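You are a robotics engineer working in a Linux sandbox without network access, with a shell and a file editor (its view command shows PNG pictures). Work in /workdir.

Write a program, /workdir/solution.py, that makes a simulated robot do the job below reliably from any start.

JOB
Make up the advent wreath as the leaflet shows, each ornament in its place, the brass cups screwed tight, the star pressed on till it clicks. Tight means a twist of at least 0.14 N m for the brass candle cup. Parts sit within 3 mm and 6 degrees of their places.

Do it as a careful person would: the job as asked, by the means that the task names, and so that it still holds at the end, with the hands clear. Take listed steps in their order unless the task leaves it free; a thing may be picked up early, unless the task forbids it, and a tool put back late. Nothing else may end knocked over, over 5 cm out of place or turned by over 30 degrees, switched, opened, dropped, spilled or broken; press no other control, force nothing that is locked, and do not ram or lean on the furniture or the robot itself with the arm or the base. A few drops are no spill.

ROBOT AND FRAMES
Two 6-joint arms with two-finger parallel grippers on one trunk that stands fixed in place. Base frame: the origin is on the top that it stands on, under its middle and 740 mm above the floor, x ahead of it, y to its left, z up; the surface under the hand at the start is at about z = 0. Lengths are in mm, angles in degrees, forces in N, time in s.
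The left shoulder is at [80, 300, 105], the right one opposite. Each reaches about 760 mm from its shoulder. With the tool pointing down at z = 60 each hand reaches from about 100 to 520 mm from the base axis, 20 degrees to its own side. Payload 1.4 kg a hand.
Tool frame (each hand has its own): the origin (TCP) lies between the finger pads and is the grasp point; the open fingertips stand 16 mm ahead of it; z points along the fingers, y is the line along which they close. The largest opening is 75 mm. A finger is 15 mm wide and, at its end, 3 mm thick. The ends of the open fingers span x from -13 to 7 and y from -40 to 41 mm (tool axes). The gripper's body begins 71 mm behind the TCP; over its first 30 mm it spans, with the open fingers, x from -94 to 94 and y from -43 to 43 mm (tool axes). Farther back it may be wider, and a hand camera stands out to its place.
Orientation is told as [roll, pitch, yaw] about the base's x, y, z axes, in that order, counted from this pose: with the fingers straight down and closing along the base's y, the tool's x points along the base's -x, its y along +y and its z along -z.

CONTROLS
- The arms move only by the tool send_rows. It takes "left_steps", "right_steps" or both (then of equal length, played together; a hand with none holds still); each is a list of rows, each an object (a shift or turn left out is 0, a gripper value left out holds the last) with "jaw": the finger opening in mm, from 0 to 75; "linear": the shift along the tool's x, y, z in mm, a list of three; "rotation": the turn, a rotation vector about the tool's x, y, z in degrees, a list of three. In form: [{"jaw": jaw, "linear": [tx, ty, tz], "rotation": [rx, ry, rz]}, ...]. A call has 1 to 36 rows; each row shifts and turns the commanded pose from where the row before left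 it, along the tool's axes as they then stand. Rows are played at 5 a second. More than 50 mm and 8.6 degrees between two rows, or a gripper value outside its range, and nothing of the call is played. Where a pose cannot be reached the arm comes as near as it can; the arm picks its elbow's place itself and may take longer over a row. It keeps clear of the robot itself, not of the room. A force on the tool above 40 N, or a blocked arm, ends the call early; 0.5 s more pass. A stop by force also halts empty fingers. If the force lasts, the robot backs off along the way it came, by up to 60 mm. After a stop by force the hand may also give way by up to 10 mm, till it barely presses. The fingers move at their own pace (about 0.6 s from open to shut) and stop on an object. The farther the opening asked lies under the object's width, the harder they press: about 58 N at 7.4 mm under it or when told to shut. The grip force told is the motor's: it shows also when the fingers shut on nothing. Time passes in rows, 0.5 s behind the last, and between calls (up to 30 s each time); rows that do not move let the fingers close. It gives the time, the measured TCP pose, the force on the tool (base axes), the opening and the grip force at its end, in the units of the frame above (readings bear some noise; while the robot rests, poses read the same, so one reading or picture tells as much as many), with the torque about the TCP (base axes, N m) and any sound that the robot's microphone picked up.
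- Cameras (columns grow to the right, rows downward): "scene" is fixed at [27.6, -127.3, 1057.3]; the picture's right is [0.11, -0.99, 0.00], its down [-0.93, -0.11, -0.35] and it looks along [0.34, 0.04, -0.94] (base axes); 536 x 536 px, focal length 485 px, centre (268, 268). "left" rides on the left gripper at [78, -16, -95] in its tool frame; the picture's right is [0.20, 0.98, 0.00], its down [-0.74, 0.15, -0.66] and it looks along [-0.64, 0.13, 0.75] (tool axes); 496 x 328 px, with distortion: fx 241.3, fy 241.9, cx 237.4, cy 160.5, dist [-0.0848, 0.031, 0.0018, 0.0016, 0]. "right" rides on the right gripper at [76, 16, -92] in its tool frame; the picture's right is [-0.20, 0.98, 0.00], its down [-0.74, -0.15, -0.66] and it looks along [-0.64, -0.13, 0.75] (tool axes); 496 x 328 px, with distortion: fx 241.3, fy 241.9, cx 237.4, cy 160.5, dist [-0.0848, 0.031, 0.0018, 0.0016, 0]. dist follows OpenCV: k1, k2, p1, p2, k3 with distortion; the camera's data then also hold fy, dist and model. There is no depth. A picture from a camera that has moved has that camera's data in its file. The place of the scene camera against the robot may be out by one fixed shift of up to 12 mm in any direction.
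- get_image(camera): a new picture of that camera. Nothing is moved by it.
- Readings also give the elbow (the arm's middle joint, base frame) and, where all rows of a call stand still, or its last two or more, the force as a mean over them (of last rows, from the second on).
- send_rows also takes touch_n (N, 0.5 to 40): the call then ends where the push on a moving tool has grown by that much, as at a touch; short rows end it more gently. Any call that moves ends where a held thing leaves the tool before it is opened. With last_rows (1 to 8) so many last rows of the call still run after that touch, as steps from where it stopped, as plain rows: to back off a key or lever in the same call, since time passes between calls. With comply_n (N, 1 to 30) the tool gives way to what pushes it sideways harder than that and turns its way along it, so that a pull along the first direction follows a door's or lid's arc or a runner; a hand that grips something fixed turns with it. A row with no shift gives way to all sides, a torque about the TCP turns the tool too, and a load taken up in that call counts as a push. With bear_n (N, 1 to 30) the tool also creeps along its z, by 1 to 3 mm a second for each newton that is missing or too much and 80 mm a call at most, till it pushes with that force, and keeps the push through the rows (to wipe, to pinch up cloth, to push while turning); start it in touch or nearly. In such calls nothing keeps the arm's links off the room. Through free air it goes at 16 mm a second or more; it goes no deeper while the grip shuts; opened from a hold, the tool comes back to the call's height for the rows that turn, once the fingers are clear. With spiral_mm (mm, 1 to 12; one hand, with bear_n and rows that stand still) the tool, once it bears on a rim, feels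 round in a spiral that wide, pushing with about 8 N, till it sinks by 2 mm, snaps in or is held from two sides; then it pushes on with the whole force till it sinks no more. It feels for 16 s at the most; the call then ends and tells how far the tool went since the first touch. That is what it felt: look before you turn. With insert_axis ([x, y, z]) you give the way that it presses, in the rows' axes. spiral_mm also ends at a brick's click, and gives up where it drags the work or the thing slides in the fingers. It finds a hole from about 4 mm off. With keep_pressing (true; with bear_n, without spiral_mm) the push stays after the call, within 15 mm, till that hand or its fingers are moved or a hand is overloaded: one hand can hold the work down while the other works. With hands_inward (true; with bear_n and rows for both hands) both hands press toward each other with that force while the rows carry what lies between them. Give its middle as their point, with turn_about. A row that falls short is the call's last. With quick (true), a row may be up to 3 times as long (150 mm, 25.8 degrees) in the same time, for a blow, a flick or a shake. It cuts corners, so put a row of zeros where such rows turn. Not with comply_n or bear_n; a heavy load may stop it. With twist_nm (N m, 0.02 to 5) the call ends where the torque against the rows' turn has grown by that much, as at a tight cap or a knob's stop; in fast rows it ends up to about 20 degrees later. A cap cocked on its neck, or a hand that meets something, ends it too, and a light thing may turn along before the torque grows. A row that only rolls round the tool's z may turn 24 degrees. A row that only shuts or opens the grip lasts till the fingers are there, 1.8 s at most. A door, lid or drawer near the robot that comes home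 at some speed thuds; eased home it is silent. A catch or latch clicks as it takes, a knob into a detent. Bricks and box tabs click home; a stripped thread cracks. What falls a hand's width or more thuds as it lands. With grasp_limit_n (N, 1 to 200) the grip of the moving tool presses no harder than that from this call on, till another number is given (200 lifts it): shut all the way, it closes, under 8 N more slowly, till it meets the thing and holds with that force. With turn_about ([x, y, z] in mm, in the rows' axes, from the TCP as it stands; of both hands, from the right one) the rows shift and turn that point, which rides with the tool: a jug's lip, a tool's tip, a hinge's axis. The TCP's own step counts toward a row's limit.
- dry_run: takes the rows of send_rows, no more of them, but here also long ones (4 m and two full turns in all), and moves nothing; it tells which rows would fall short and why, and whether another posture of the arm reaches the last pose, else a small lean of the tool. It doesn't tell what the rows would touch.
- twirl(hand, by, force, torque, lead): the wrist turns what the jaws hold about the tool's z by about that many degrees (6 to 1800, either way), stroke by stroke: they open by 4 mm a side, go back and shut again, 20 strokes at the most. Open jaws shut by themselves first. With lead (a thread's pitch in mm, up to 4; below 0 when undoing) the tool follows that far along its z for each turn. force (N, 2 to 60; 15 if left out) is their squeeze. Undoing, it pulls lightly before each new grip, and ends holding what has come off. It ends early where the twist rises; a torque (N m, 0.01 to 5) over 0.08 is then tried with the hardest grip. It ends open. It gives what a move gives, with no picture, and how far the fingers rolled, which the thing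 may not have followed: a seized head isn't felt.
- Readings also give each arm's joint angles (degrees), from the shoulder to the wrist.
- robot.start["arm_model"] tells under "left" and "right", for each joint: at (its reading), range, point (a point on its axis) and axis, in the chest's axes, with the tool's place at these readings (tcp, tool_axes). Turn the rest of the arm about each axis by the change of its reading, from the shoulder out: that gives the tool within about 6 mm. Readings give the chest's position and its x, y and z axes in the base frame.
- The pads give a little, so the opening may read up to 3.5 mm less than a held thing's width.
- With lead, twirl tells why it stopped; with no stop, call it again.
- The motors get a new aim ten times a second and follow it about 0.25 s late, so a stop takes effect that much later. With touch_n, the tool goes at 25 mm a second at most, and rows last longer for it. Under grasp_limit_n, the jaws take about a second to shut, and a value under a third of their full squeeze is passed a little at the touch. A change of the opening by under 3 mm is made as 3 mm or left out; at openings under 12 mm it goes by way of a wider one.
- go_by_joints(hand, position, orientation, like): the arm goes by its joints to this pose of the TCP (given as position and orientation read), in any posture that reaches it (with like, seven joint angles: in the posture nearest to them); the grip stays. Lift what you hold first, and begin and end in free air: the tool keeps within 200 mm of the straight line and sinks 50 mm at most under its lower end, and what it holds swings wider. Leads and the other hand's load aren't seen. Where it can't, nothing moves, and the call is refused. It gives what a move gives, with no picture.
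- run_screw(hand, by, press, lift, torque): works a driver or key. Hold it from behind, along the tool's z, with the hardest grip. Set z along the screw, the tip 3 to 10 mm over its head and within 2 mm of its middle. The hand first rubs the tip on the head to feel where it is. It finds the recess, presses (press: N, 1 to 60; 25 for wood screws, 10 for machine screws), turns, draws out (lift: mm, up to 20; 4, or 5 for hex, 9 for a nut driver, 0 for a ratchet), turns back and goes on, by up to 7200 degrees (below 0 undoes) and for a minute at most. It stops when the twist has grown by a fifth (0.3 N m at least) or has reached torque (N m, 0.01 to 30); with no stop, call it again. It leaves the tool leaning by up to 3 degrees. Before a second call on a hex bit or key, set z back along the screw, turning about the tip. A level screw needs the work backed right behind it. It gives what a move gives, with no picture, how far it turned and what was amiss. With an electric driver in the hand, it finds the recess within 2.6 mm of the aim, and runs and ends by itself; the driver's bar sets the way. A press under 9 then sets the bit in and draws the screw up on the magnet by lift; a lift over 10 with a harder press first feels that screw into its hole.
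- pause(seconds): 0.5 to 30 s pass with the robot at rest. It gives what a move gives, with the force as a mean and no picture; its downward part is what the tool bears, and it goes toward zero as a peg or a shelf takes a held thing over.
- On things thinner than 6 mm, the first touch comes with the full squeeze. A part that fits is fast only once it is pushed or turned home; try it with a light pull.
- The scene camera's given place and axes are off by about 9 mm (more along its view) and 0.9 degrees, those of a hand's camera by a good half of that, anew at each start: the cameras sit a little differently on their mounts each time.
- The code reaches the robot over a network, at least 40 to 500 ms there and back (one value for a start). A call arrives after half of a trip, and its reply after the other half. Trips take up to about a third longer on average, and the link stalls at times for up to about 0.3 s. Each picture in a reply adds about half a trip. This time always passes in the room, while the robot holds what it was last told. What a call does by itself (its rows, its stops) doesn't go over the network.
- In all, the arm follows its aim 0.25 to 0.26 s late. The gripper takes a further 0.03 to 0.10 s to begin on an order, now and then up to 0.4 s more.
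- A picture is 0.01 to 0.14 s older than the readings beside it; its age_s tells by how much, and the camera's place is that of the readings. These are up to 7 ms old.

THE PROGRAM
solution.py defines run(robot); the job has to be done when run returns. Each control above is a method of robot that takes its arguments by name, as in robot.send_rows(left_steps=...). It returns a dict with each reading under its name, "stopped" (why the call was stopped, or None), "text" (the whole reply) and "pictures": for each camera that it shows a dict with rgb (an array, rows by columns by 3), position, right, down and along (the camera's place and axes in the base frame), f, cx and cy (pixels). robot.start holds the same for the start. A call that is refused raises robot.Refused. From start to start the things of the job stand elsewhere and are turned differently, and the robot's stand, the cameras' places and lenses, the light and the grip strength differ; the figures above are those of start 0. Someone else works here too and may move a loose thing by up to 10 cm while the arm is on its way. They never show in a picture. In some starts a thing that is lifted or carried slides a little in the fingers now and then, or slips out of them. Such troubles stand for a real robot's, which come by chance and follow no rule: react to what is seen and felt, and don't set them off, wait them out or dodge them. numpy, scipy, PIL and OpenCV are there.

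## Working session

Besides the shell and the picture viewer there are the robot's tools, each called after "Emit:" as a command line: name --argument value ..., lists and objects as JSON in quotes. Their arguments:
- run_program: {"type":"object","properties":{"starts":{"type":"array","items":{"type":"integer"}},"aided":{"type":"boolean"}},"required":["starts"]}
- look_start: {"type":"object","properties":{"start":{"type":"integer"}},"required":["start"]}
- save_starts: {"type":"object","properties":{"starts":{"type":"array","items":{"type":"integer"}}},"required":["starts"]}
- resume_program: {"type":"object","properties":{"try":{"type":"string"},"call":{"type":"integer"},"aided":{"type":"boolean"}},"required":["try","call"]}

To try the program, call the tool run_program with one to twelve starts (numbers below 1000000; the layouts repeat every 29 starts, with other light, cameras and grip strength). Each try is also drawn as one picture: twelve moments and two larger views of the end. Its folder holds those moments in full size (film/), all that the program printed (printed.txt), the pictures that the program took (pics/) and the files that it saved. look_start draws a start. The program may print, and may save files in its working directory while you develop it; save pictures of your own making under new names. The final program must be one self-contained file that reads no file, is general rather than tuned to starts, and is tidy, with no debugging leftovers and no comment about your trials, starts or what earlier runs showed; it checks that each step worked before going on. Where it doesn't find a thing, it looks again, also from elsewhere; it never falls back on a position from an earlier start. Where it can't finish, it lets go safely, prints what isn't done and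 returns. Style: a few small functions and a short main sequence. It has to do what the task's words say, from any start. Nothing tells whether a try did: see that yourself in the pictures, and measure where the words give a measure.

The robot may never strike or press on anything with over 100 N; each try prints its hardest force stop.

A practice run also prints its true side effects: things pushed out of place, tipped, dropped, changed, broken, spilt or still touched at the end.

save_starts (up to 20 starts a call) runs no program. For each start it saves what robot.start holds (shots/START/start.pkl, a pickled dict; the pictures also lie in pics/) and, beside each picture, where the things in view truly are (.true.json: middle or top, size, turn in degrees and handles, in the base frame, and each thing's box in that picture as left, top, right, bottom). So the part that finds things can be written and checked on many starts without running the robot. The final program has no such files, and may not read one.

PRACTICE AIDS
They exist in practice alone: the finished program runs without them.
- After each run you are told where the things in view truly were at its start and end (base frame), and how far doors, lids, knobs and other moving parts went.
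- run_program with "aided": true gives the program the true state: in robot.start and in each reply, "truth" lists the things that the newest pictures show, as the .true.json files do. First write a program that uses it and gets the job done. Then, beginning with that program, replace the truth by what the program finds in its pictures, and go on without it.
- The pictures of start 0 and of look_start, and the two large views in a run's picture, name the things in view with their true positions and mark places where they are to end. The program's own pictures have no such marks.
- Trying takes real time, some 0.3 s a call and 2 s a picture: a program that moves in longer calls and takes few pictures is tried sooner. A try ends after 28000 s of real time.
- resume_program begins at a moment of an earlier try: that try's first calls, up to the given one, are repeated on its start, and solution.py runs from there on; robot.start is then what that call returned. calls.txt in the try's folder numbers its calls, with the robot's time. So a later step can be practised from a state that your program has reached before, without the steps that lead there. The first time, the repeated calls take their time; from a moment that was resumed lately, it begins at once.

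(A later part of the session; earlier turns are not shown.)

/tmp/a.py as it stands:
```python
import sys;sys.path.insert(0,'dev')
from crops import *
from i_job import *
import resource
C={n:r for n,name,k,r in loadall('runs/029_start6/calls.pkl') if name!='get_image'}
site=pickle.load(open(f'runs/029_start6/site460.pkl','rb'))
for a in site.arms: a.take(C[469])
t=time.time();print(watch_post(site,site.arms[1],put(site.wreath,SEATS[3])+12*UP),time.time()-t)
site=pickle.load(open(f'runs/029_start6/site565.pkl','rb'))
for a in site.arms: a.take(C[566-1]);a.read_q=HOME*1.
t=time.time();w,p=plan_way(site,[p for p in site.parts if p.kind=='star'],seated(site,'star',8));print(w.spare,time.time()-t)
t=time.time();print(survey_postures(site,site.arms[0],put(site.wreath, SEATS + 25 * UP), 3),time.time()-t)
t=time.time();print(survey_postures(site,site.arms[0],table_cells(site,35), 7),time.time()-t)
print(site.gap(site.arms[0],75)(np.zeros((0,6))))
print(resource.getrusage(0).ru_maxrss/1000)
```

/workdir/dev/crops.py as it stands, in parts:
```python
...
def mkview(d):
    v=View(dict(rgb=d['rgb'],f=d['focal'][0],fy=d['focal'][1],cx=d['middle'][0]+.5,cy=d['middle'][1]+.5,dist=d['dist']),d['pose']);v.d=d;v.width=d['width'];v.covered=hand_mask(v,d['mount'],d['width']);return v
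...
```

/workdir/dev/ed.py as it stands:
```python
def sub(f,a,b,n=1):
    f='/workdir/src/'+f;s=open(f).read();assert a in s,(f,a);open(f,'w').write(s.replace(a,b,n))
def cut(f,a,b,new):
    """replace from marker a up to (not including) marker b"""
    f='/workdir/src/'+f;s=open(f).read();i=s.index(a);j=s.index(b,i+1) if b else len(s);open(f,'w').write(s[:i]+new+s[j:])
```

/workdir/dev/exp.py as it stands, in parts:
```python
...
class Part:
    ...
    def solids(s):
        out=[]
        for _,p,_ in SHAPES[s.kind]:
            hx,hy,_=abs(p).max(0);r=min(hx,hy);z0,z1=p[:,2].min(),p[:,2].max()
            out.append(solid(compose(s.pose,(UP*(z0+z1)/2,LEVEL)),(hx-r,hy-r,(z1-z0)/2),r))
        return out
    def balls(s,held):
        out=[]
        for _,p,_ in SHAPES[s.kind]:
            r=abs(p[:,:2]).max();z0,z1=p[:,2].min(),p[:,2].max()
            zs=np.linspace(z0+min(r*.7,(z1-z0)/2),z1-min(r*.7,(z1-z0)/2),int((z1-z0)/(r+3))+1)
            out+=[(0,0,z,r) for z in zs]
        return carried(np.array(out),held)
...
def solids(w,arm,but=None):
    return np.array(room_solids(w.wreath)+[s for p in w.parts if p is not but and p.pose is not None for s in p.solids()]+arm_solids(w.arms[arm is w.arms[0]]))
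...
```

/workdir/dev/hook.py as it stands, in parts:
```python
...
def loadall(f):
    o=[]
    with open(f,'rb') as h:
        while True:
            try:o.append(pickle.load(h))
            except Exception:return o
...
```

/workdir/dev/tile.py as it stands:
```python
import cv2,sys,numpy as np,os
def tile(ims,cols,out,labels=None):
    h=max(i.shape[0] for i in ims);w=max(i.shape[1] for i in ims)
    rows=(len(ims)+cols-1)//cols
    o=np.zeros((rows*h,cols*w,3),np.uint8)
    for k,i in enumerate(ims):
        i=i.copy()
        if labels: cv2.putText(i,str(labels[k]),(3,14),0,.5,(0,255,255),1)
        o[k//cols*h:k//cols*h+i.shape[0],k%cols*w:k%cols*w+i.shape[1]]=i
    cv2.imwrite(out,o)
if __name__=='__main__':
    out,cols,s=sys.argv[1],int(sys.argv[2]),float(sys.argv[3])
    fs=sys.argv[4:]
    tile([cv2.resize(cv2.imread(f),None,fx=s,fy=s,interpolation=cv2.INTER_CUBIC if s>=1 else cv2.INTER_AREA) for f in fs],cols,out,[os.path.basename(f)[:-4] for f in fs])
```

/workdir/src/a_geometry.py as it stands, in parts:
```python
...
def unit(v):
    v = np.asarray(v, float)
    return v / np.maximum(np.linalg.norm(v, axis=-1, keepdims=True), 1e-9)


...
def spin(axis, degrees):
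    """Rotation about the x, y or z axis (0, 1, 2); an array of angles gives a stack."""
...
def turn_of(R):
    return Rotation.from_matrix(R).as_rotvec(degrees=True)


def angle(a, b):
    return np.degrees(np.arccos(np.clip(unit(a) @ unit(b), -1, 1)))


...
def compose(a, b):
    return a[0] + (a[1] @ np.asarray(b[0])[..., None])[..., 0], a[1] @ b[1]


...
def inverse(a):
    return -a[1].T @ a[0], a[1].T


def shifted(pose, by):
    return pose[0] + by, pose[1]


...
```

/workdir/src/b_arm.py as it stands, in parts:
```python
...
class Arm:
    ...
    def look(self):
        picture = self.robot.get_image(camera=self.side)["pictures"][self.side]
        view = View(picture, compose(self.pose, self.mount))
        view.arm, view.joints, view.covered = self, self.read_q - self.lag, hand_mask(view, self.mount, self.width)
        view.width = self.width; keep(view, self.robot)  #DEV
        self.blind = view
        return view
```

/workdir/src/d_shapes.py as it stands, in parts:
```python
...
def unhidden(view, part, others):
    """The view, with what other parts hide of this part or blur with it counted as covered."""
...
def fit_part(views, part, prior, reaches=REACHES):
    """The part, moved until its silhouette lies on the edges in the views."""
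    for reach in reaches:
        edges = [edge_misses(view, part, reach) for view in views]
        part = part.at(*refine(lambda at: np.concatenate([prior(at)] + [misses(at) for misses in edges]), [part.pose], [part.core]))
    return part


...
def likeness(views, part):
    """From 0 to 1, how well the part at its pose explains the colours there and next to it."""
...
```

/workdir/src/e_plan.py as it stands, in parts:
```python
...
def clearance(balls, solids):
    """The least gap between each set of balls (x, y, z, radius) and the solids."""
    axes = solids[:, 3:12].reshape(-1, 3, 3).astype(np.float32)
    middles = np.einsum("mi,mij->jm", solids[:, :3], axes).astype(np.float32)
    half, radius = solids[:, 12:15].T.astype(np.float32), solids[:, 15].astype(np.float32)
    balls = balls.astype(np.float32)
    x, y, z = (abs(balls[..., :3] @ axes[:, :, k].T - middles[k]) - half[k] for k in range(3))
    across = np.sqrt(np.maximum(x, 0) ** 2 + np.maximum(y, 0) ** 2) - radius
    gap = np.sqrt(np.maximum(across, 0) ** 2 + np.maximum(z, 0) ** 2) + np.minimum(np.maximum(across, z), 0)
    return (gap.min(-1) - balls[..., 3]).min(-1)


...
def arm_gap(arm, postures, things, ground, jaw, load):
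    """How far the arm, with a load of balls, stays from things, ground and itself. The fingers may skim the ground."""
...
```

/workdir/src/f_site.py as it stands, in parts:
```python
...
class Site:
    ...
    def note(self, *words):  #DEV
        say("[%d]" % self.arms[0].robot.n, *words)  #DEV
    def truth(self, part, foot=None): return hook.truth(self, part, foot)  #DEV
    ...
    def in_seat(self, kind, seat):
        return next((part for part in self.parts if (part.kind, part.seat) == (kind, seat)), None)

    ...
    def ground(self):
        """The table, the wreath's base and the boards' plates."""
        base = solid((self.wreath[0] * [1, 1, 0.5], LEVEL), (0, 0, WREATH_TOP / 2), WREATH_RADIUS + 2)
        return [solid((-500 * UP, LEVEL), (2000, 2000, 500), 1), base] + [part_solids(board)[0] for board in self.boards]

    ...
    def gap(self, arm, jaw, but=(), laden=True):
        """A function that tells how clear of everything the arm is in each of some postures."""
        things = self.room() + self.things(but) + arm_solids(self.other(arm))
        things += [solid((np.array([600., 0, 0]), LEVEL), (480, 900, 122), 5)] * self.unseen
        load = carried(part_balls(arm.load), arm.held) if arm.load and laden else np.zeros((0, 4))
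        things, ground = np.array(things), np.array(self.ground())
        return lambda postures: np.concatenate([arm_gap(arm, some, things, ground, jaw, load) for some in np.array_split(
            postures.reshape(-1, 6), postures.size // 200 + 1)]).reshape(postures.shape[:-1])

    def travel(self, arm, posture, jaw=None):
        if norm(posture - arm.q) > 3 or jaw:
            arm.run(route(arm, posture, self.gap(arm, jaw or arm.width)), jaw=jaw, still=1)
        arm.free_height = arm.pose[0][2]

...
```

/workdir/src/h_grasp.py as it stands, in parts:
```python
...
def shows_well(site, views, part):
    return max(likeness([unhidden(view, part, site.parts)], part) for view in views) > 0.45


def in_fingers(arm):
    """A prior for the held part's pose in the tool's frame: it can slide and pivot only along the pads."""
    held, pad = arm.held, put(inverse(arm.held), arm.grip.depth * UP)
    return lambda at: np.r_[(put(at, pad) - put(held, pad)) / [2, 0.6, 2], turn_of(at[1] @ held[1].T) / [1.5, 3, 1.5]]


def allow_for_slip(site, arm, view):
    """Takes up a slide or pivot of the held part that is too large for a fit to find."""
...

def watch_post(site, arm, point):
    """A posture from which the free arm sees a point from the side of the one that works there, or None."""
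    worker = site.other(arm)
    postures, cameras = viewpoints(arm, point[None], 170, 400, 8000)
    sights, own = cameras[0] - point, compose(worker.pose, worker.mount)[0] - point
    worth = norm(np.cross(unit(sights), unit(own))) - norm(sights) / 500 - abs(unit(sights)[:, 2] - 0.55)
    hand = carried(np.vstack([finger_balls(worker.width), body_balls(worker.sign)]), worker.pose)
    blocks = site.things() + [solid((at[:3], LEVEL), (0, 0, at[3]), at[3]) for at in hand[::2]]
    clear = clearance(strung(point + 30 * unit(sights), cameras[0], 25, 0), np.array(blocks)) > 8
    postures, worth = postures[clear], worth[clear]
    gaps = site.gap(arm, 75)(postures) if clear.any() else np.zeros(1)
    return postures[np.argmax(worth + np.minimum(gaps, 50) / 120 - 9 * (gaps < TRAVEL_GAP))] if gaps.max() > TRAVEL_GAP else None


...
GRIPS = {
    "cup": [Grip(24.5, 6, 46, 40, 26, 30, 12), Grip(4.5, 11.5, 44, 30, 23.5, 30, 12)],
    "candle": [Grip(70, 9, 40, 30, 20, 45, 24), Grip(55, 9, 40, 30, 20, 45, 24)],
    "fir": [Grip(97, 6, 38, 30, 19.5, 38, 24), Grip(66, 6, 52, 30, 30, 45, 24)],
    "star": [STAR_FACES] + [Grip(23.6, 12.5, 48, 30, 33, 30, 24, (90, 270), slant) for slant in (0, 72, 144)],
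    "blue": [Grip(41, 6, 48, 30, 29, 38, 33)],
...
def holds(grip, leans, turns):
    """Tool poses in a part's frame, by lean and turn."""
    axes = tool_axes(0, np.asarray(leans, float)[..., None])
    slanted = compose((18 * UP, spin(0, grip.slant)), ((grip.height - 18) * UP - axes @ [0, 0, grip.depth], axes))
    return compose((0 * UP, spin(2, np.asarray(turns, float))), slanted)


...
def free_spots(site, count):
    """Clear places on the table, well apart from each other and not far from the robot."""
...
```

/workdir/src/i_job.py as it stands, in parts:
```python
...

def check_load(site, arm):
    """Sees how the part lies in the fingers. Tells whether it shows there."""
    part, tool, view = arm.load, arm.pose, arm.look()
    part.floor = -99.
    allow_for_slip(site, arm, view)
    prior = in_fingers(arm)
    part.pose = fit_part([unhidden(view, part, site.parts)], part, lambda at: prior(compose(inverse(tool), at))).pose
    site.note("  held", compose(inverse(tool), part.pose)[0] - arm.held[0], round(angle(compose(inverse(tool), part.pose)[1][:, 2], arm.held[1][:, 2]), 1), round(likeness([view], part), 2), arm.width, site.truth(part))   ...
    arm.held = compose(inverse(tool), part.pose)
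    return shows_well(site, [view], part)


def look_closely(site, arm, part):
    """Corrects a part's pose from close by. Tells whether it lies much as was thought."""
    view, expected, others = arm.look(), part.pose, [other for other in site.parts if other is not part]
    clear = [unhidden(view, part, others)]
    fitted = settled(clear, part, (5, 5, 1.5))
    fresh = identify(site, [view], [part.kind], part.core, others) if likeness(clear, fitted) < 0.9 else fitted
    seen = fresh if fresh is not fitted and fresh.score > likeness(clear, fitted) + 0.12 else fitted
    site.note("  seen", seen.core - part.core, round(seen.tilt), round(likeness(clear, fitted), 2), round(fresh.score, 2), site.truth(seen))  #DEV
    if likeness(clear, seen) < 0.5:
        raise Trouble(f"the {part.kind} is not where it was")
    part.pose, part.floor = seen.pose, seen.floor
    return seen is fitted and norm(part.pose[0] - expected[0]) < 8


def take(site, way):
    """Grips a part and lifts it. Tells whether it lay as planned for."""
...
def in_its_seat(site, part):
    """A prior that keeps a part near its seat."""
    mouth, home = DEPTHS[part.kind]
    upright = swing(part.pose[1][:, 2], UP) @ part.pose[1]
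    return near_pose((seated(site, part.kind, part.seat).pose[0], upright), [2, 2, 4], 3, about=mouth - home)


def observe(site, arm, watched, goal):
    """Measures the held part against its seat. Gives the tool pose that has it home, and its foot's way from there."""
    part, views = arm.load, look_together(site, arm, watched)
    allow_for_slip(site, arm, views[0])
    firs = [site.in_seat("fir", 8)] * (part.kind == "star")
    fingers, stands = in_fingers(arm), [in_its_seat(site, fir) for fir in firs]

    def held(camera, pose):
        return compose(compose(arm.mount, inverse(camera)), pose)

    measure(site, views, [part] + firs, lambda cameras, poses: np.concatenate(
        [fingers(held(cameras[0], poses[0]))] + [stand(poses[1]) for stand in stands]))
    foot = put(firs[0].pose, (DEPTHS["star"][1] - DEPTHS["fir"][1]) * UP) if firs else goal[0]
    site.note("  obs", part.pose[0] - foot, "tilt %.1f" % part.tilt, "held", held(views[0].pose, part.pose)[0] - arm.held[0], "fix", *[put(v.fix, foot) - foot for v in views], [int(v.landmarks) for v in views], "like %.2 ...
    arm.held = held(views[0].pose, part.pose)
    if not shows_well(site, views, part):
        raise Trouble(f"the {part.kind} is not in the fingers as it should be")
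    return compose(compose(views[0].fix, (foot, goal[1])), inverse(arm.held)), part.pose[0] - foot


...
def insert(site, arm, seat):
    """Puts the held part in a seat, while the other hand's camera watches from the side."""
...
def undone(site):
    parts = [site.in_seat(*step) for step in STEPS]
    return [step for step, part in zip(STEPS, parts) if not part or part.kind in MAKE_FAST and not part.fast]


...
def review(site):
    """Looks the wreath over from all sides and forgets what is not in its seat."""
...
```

```bash
cd /workdir; python - <<'E'
import sys;sys.path.insert(0,'dev')
from ed import *
cut('f_site.py','''        things, ground = np.array(things)''','    def travel','''        things, ground = np.array(things), np.array(self.ground())
        return lambda postures: arm_gap(arm, postures, things, ground, jaw, load)

''')
sub('e_plan.py','''    axes = solids[:, 3:12]''','''    if balls.ndim > 2 and len(balls) > 1 and balls.size * len(solids) > 1e6:
        return np.concatenate([clearance(half, solids) for half in np.array_split(balls, 2)])
    axes = solids[:, 3:12]''')
sub('e_plan.py','''    if balls.ndim > 2 and len(balls) > 1 and balls.size * len(solids) > 1e6:
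        return np.concatenate([clearance(half, solids) for half in np.array_split(balls, 2)])
''','''    sets = balls.reshape(-1, *balls.shape[-2:])
    if len(sets) > 1 and balls.size * len(solids) > 1e6:
        return np.concatenate([clearance(half, solids) for half in np.array_split(sets, 2)]).reshape(balls.shape[:-2])
''')
E
OMP_NUM_THREADS=1 python /tmp/a.py; cat solution.py; cat runs/029_start6/solution.py >/dev/null; python -c "
import sys;sys.path.insert(0,'/workdir/src');sys.path.insert(0,'/workdir/dev')
import i_job,resource;print(resource.getrusage(0).ru_maxrss/1000)"; python -m pyflakes src/i_job.py 2>/dev/null | head -3
```

```text
[ 22.49 -37.4  115.9   81.2  -26.42 -45.83] 0.26938939094543457
12.278080171682388 0.6103215217590332
[array([-57.42,  13.49,  69.46,  79.22,   6.45, -35.77]), array([-72.71,  23.05,  61.87,  72.69, -20.56, -89.89]), array([-75.27,  11.45,  81.84,  71.55, -22.28,  86.39])] 0.05858635902404785
[array([20.95, -8.52, 99.51, 84.43,  1.5 , 11.93]), array([-17.83,  -5.25,  99.58,  84.25,  -4.75, -22.89]), array([-24.94,   8.07,  90.3 ,  79.8 ,  32.69, -47.17]), array([ -8.66,  -1.22,  90.78,  78.77,   7.15, -81.6 ]), array([-63.04,  17.9 ,  64.67,  82.01,  -6.58, -99.59]), array([-69.18, -12.62,  89.46,  78.77,   3.07, -35.8 ]), array([-71.8 ,   3.64,  72.57,  82.89,  -8.63, 103.91])] 0.0710899829864502
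[]
175.012
import sys;sys.path.insert(0,'/workdir/dev')
from hook import *
import i_job,traceback
def run(robot):
    try: i_job.run(rob:=Rob(robot))
    except Exception: say(traceback.format_exc())
    verdict(rob)
86.624
```

```bash
cd /workdir; cat > /tmp/a.py <<'E'
import sys;sys.path.insert(0,'dev')
from crops import *
import i_job,hook
from i_job import *
hook.LOGF=sys.stdout
D=loadall('runs/029_start6/views.pkl')
C={n:r for n,name,k,r in loadall('runs/029_start6/calls.pkl')}
class R: n=0
def load(cp):
    site=pickle.load(open(f'runs/029_start6/site{cp}.pkl','rb'))
    for a in site.arms: a.robot=R
    for p in site.parts: p.turned=0
    return site
site=load(837)
def mk(i):
    v=mkview(D[i]);v.arm=site.arms[D[i]['side']=='right'];return v
i_job.survey_views=lambda site,arm,cells,n:[mk(i) for i in ([159,160,162] if arm.sign<0 else [169,170,171])]
t=time.time();review(site);print(time.time()-t,undone(site))
for i,kind in((162,'candle'),(173,'candle'),(114,'cone'),(128,'rose'),(81,'blue')):
    site=load(607);v=mk(i);arm=v.arm;arm.take(C[D[i]['n']-1]);arm.load=[p for p in site.parts if p.kind==kind][0];g=arm.grip=GRIPS[kind][0]
    tool=arm.pose;lean=np.degrees(np.arctan2(-tool[1][2,0],-tool[1][2,2]));arm.held=inverse([x[0] for x in holds(g._replace(height=74) if kind=='candle' else g,lean,[0])]);arm.look=lambda:v
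    t=time.time();print(check_load(site,arm),time.time()-t)
print(free_spots(site,2).__next__())
E
OMP_NUM_THREADS=1 python /tmp/a.py
```

```text
[0]   wreath [-0.11  0.01  0.  ] -0.0
[0]   wreath [-0.01 -0.    0.  ] -0.0
[0]   stands star 8 [-0.4  -0.64 -0.03] tilt 0.9 fix 1.1 like 1.00 
[0]   askew 1.1450786807704958
[0]   stands fir 8 [-0.12 -0.55  0.14] tilt 0.6 fix 1.2 like 0.91 
[0]   stands gold 6 [ 0.43 -0.43  0.9 ] tilt 0.6 fix 1.5 like 0.89 
[0]   stands rose 4 [-0.36  0.18 -1.65] tilt 0.2 fix 0.9 like 0.52 
[0]   stands candle 7 [ 0.17 -0.53  0.7 ] tilt 0.5 fix 1.6 like 0.87 
[0]   stands blue 2 [-0.46  0.39 -0.13] tilt 0.5 fix 0.9 like 0.88 
[0]   stands cone 0 [ 0.55 -0.15 -1.83] tilt 0.5 fix 1.5 like 0.85 
2.872771978378296 [('candle', 5), ('candle', 1), ('candle', 3)]
[0]   SLIP 8 -36
[0]   held [ 2.92 -1.25 -0.27] 2.8 0.82 19.6 
True 0.06988692283630371
[0]   held [-1.31  0.19 -1.21] 0.7 0.93 20.0 
True 0.06831073760986328
[0]   held [-2.19 -1.12  0.68] 3.4 0.8 29.7 
True 0.08211851119995117
[0]   SLIP -8 0
[0]   held [-0.72 -0.35  1.77] 1.2 0.8 35.6 
True 0.08251953125
[0]   SLIP -8 0
[0]   held [-1.45 -1.37  4.77] 0.8 0.95 28.6 
True 0.09020256996154785
(array([376.12, 367.16,   0.  ]), np.float32(92.43286))
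```

```bash
cd /workdir; python - <<'E'
import sys;sys.path.insert(0,'dev')
from ed import *
cut('h_grasp.py','def in_fingers','def watch_post','''def in_fingers(held, grip):
    """A prior for a part's pose in the tool's frame: it can slide and pivot only along the pads."""
    pad = put(inverse(held), grip.depth * UP)
    return lambda at: np.r_[(put(at, pad) - put(held, pad)) / [2, 0.6, 2], turn_of(at[1] @ held[1].T) / [1.5, 3, 1.5]]


def load_in_view(site, arm, view):
    """The held part's pose in the tool's frame as the hand's camera shows it, and whether it has slipped far."""
    part, tool, pad = arm.load, arm.pose, arm.grip.depth * UP
    part.pose = compose(tool, arm.held)
    views, down = [unhidden(view, part, site.parts)], unit(-tool[1][2] * [1, 0, 1])

    def fitted(held):
        prior = in_fingers(held, arm.grip)
        return fit_part(views, part.at(compose(tool, held)), lambda at: prior(compose(inverse(tool), at)))

    slips = {(slide, pivot): compose((pad + slide * down, spin(1, pivot)), shifted(arm.held, -pad))
             for slide in range(-8, 29, 4) for pivot in range(-45, 46, 15) if slide > 4 or slide < -4 or pivot}
    slip = max(slips, key=lambda slip: likeness(views, part.at(compose(tool, slips[slip]))) - abs(slip[1]) / 200)
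    near, far = fitted(arm.held), fitted(slips[slip])
    slipped = likeness(views, far) > likeness(views, near) + 0.06 + abs(slip[1]) / 300
    if slipped: site.note("  SLIP", slip, round(likeness(views, near), 2), round(likeness(views, far), 2))  #DEV
    return compose(inverse(tool), (far if slipped else near).pose), slipped


''')
cut('i_job.py','def check_load','def look_closely','''def check_load(site, arm):
    """Sees how the part lies in the fingers. Tells whether it shows there."""
    part, view = arm.load, arm.look()
    part.floor = -99.
    before = arm.held  #DEV
    arm.held, _ = load_in_view(site, arm, view)
    part.pose = compose(arm.pose, arm.held)
    site.note("  held", arm.held[0] - before[0], round(angle(before[1][:, 2], arm.held[1][:, 2]), 1), round(likeness([unhidden(view, part, site.parts)], part), 2), arm.width, site.truth(part))  #DEV
    return shows_well(site, [view], part)


''')
sub('i_job.py','''    allow_for_slip(site, arm, views[0])
    firs = [site.in_seat("fir", 8)] * (part.kind == "star")
    fingers, stands = in_fingers(arm), [in_its_seat(site, fir) for fir in firs]
''','''    seen, slipped = load_in_view(site, arm, views[0])
    arm.held = seen if slipped else arm.held
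    part.pose = compose(arm.pose, arm.held)
    firs = [site.in_seat("fir", 8)] * (part.kind == "star")
    fingers, stands = in_fingers(arm.held, arm.grip), [in_its_seat(site, fir) for fir in firs]
''')
E
sed -i "s/arm.load=\[p for p in site.parts if p.kind==kind\]\[0\]/arm.load=min([p for p in site.parts if p.kind==kind],key=lambda p:norm(p.core-arm.pose[0]))/" /tmp/a.py; OMP_NUM_THREADS=1 python /tmp/a.py | tail -12
```

```text
[0]   SLIP (12, 0) 0.82 0.94
[0]   held [ 3.88 -1.6  12.5 ] 0.3 0.94 19.6 
True 0.08048081398010254
[0]   held [-1.31  0.19 -1.21] 0.7 0.93 20.0 
True 0.07995963096618652
[0]   held [-2.19 -1.13  0.67] 3.4 0.8 29.7 
True 0.10198307037353516
[0]   held [-5.77 -0.77 -2.71] 1.1 0.83 35.6 
True 0.10124707221984863
[0]   held [-7.39 -1.43 -0.55] 0.6 0.95 28.6 
True 0.10963606834411621
(array([376.12, 367.16,   0.  ]), np.float32(92.43286))
```

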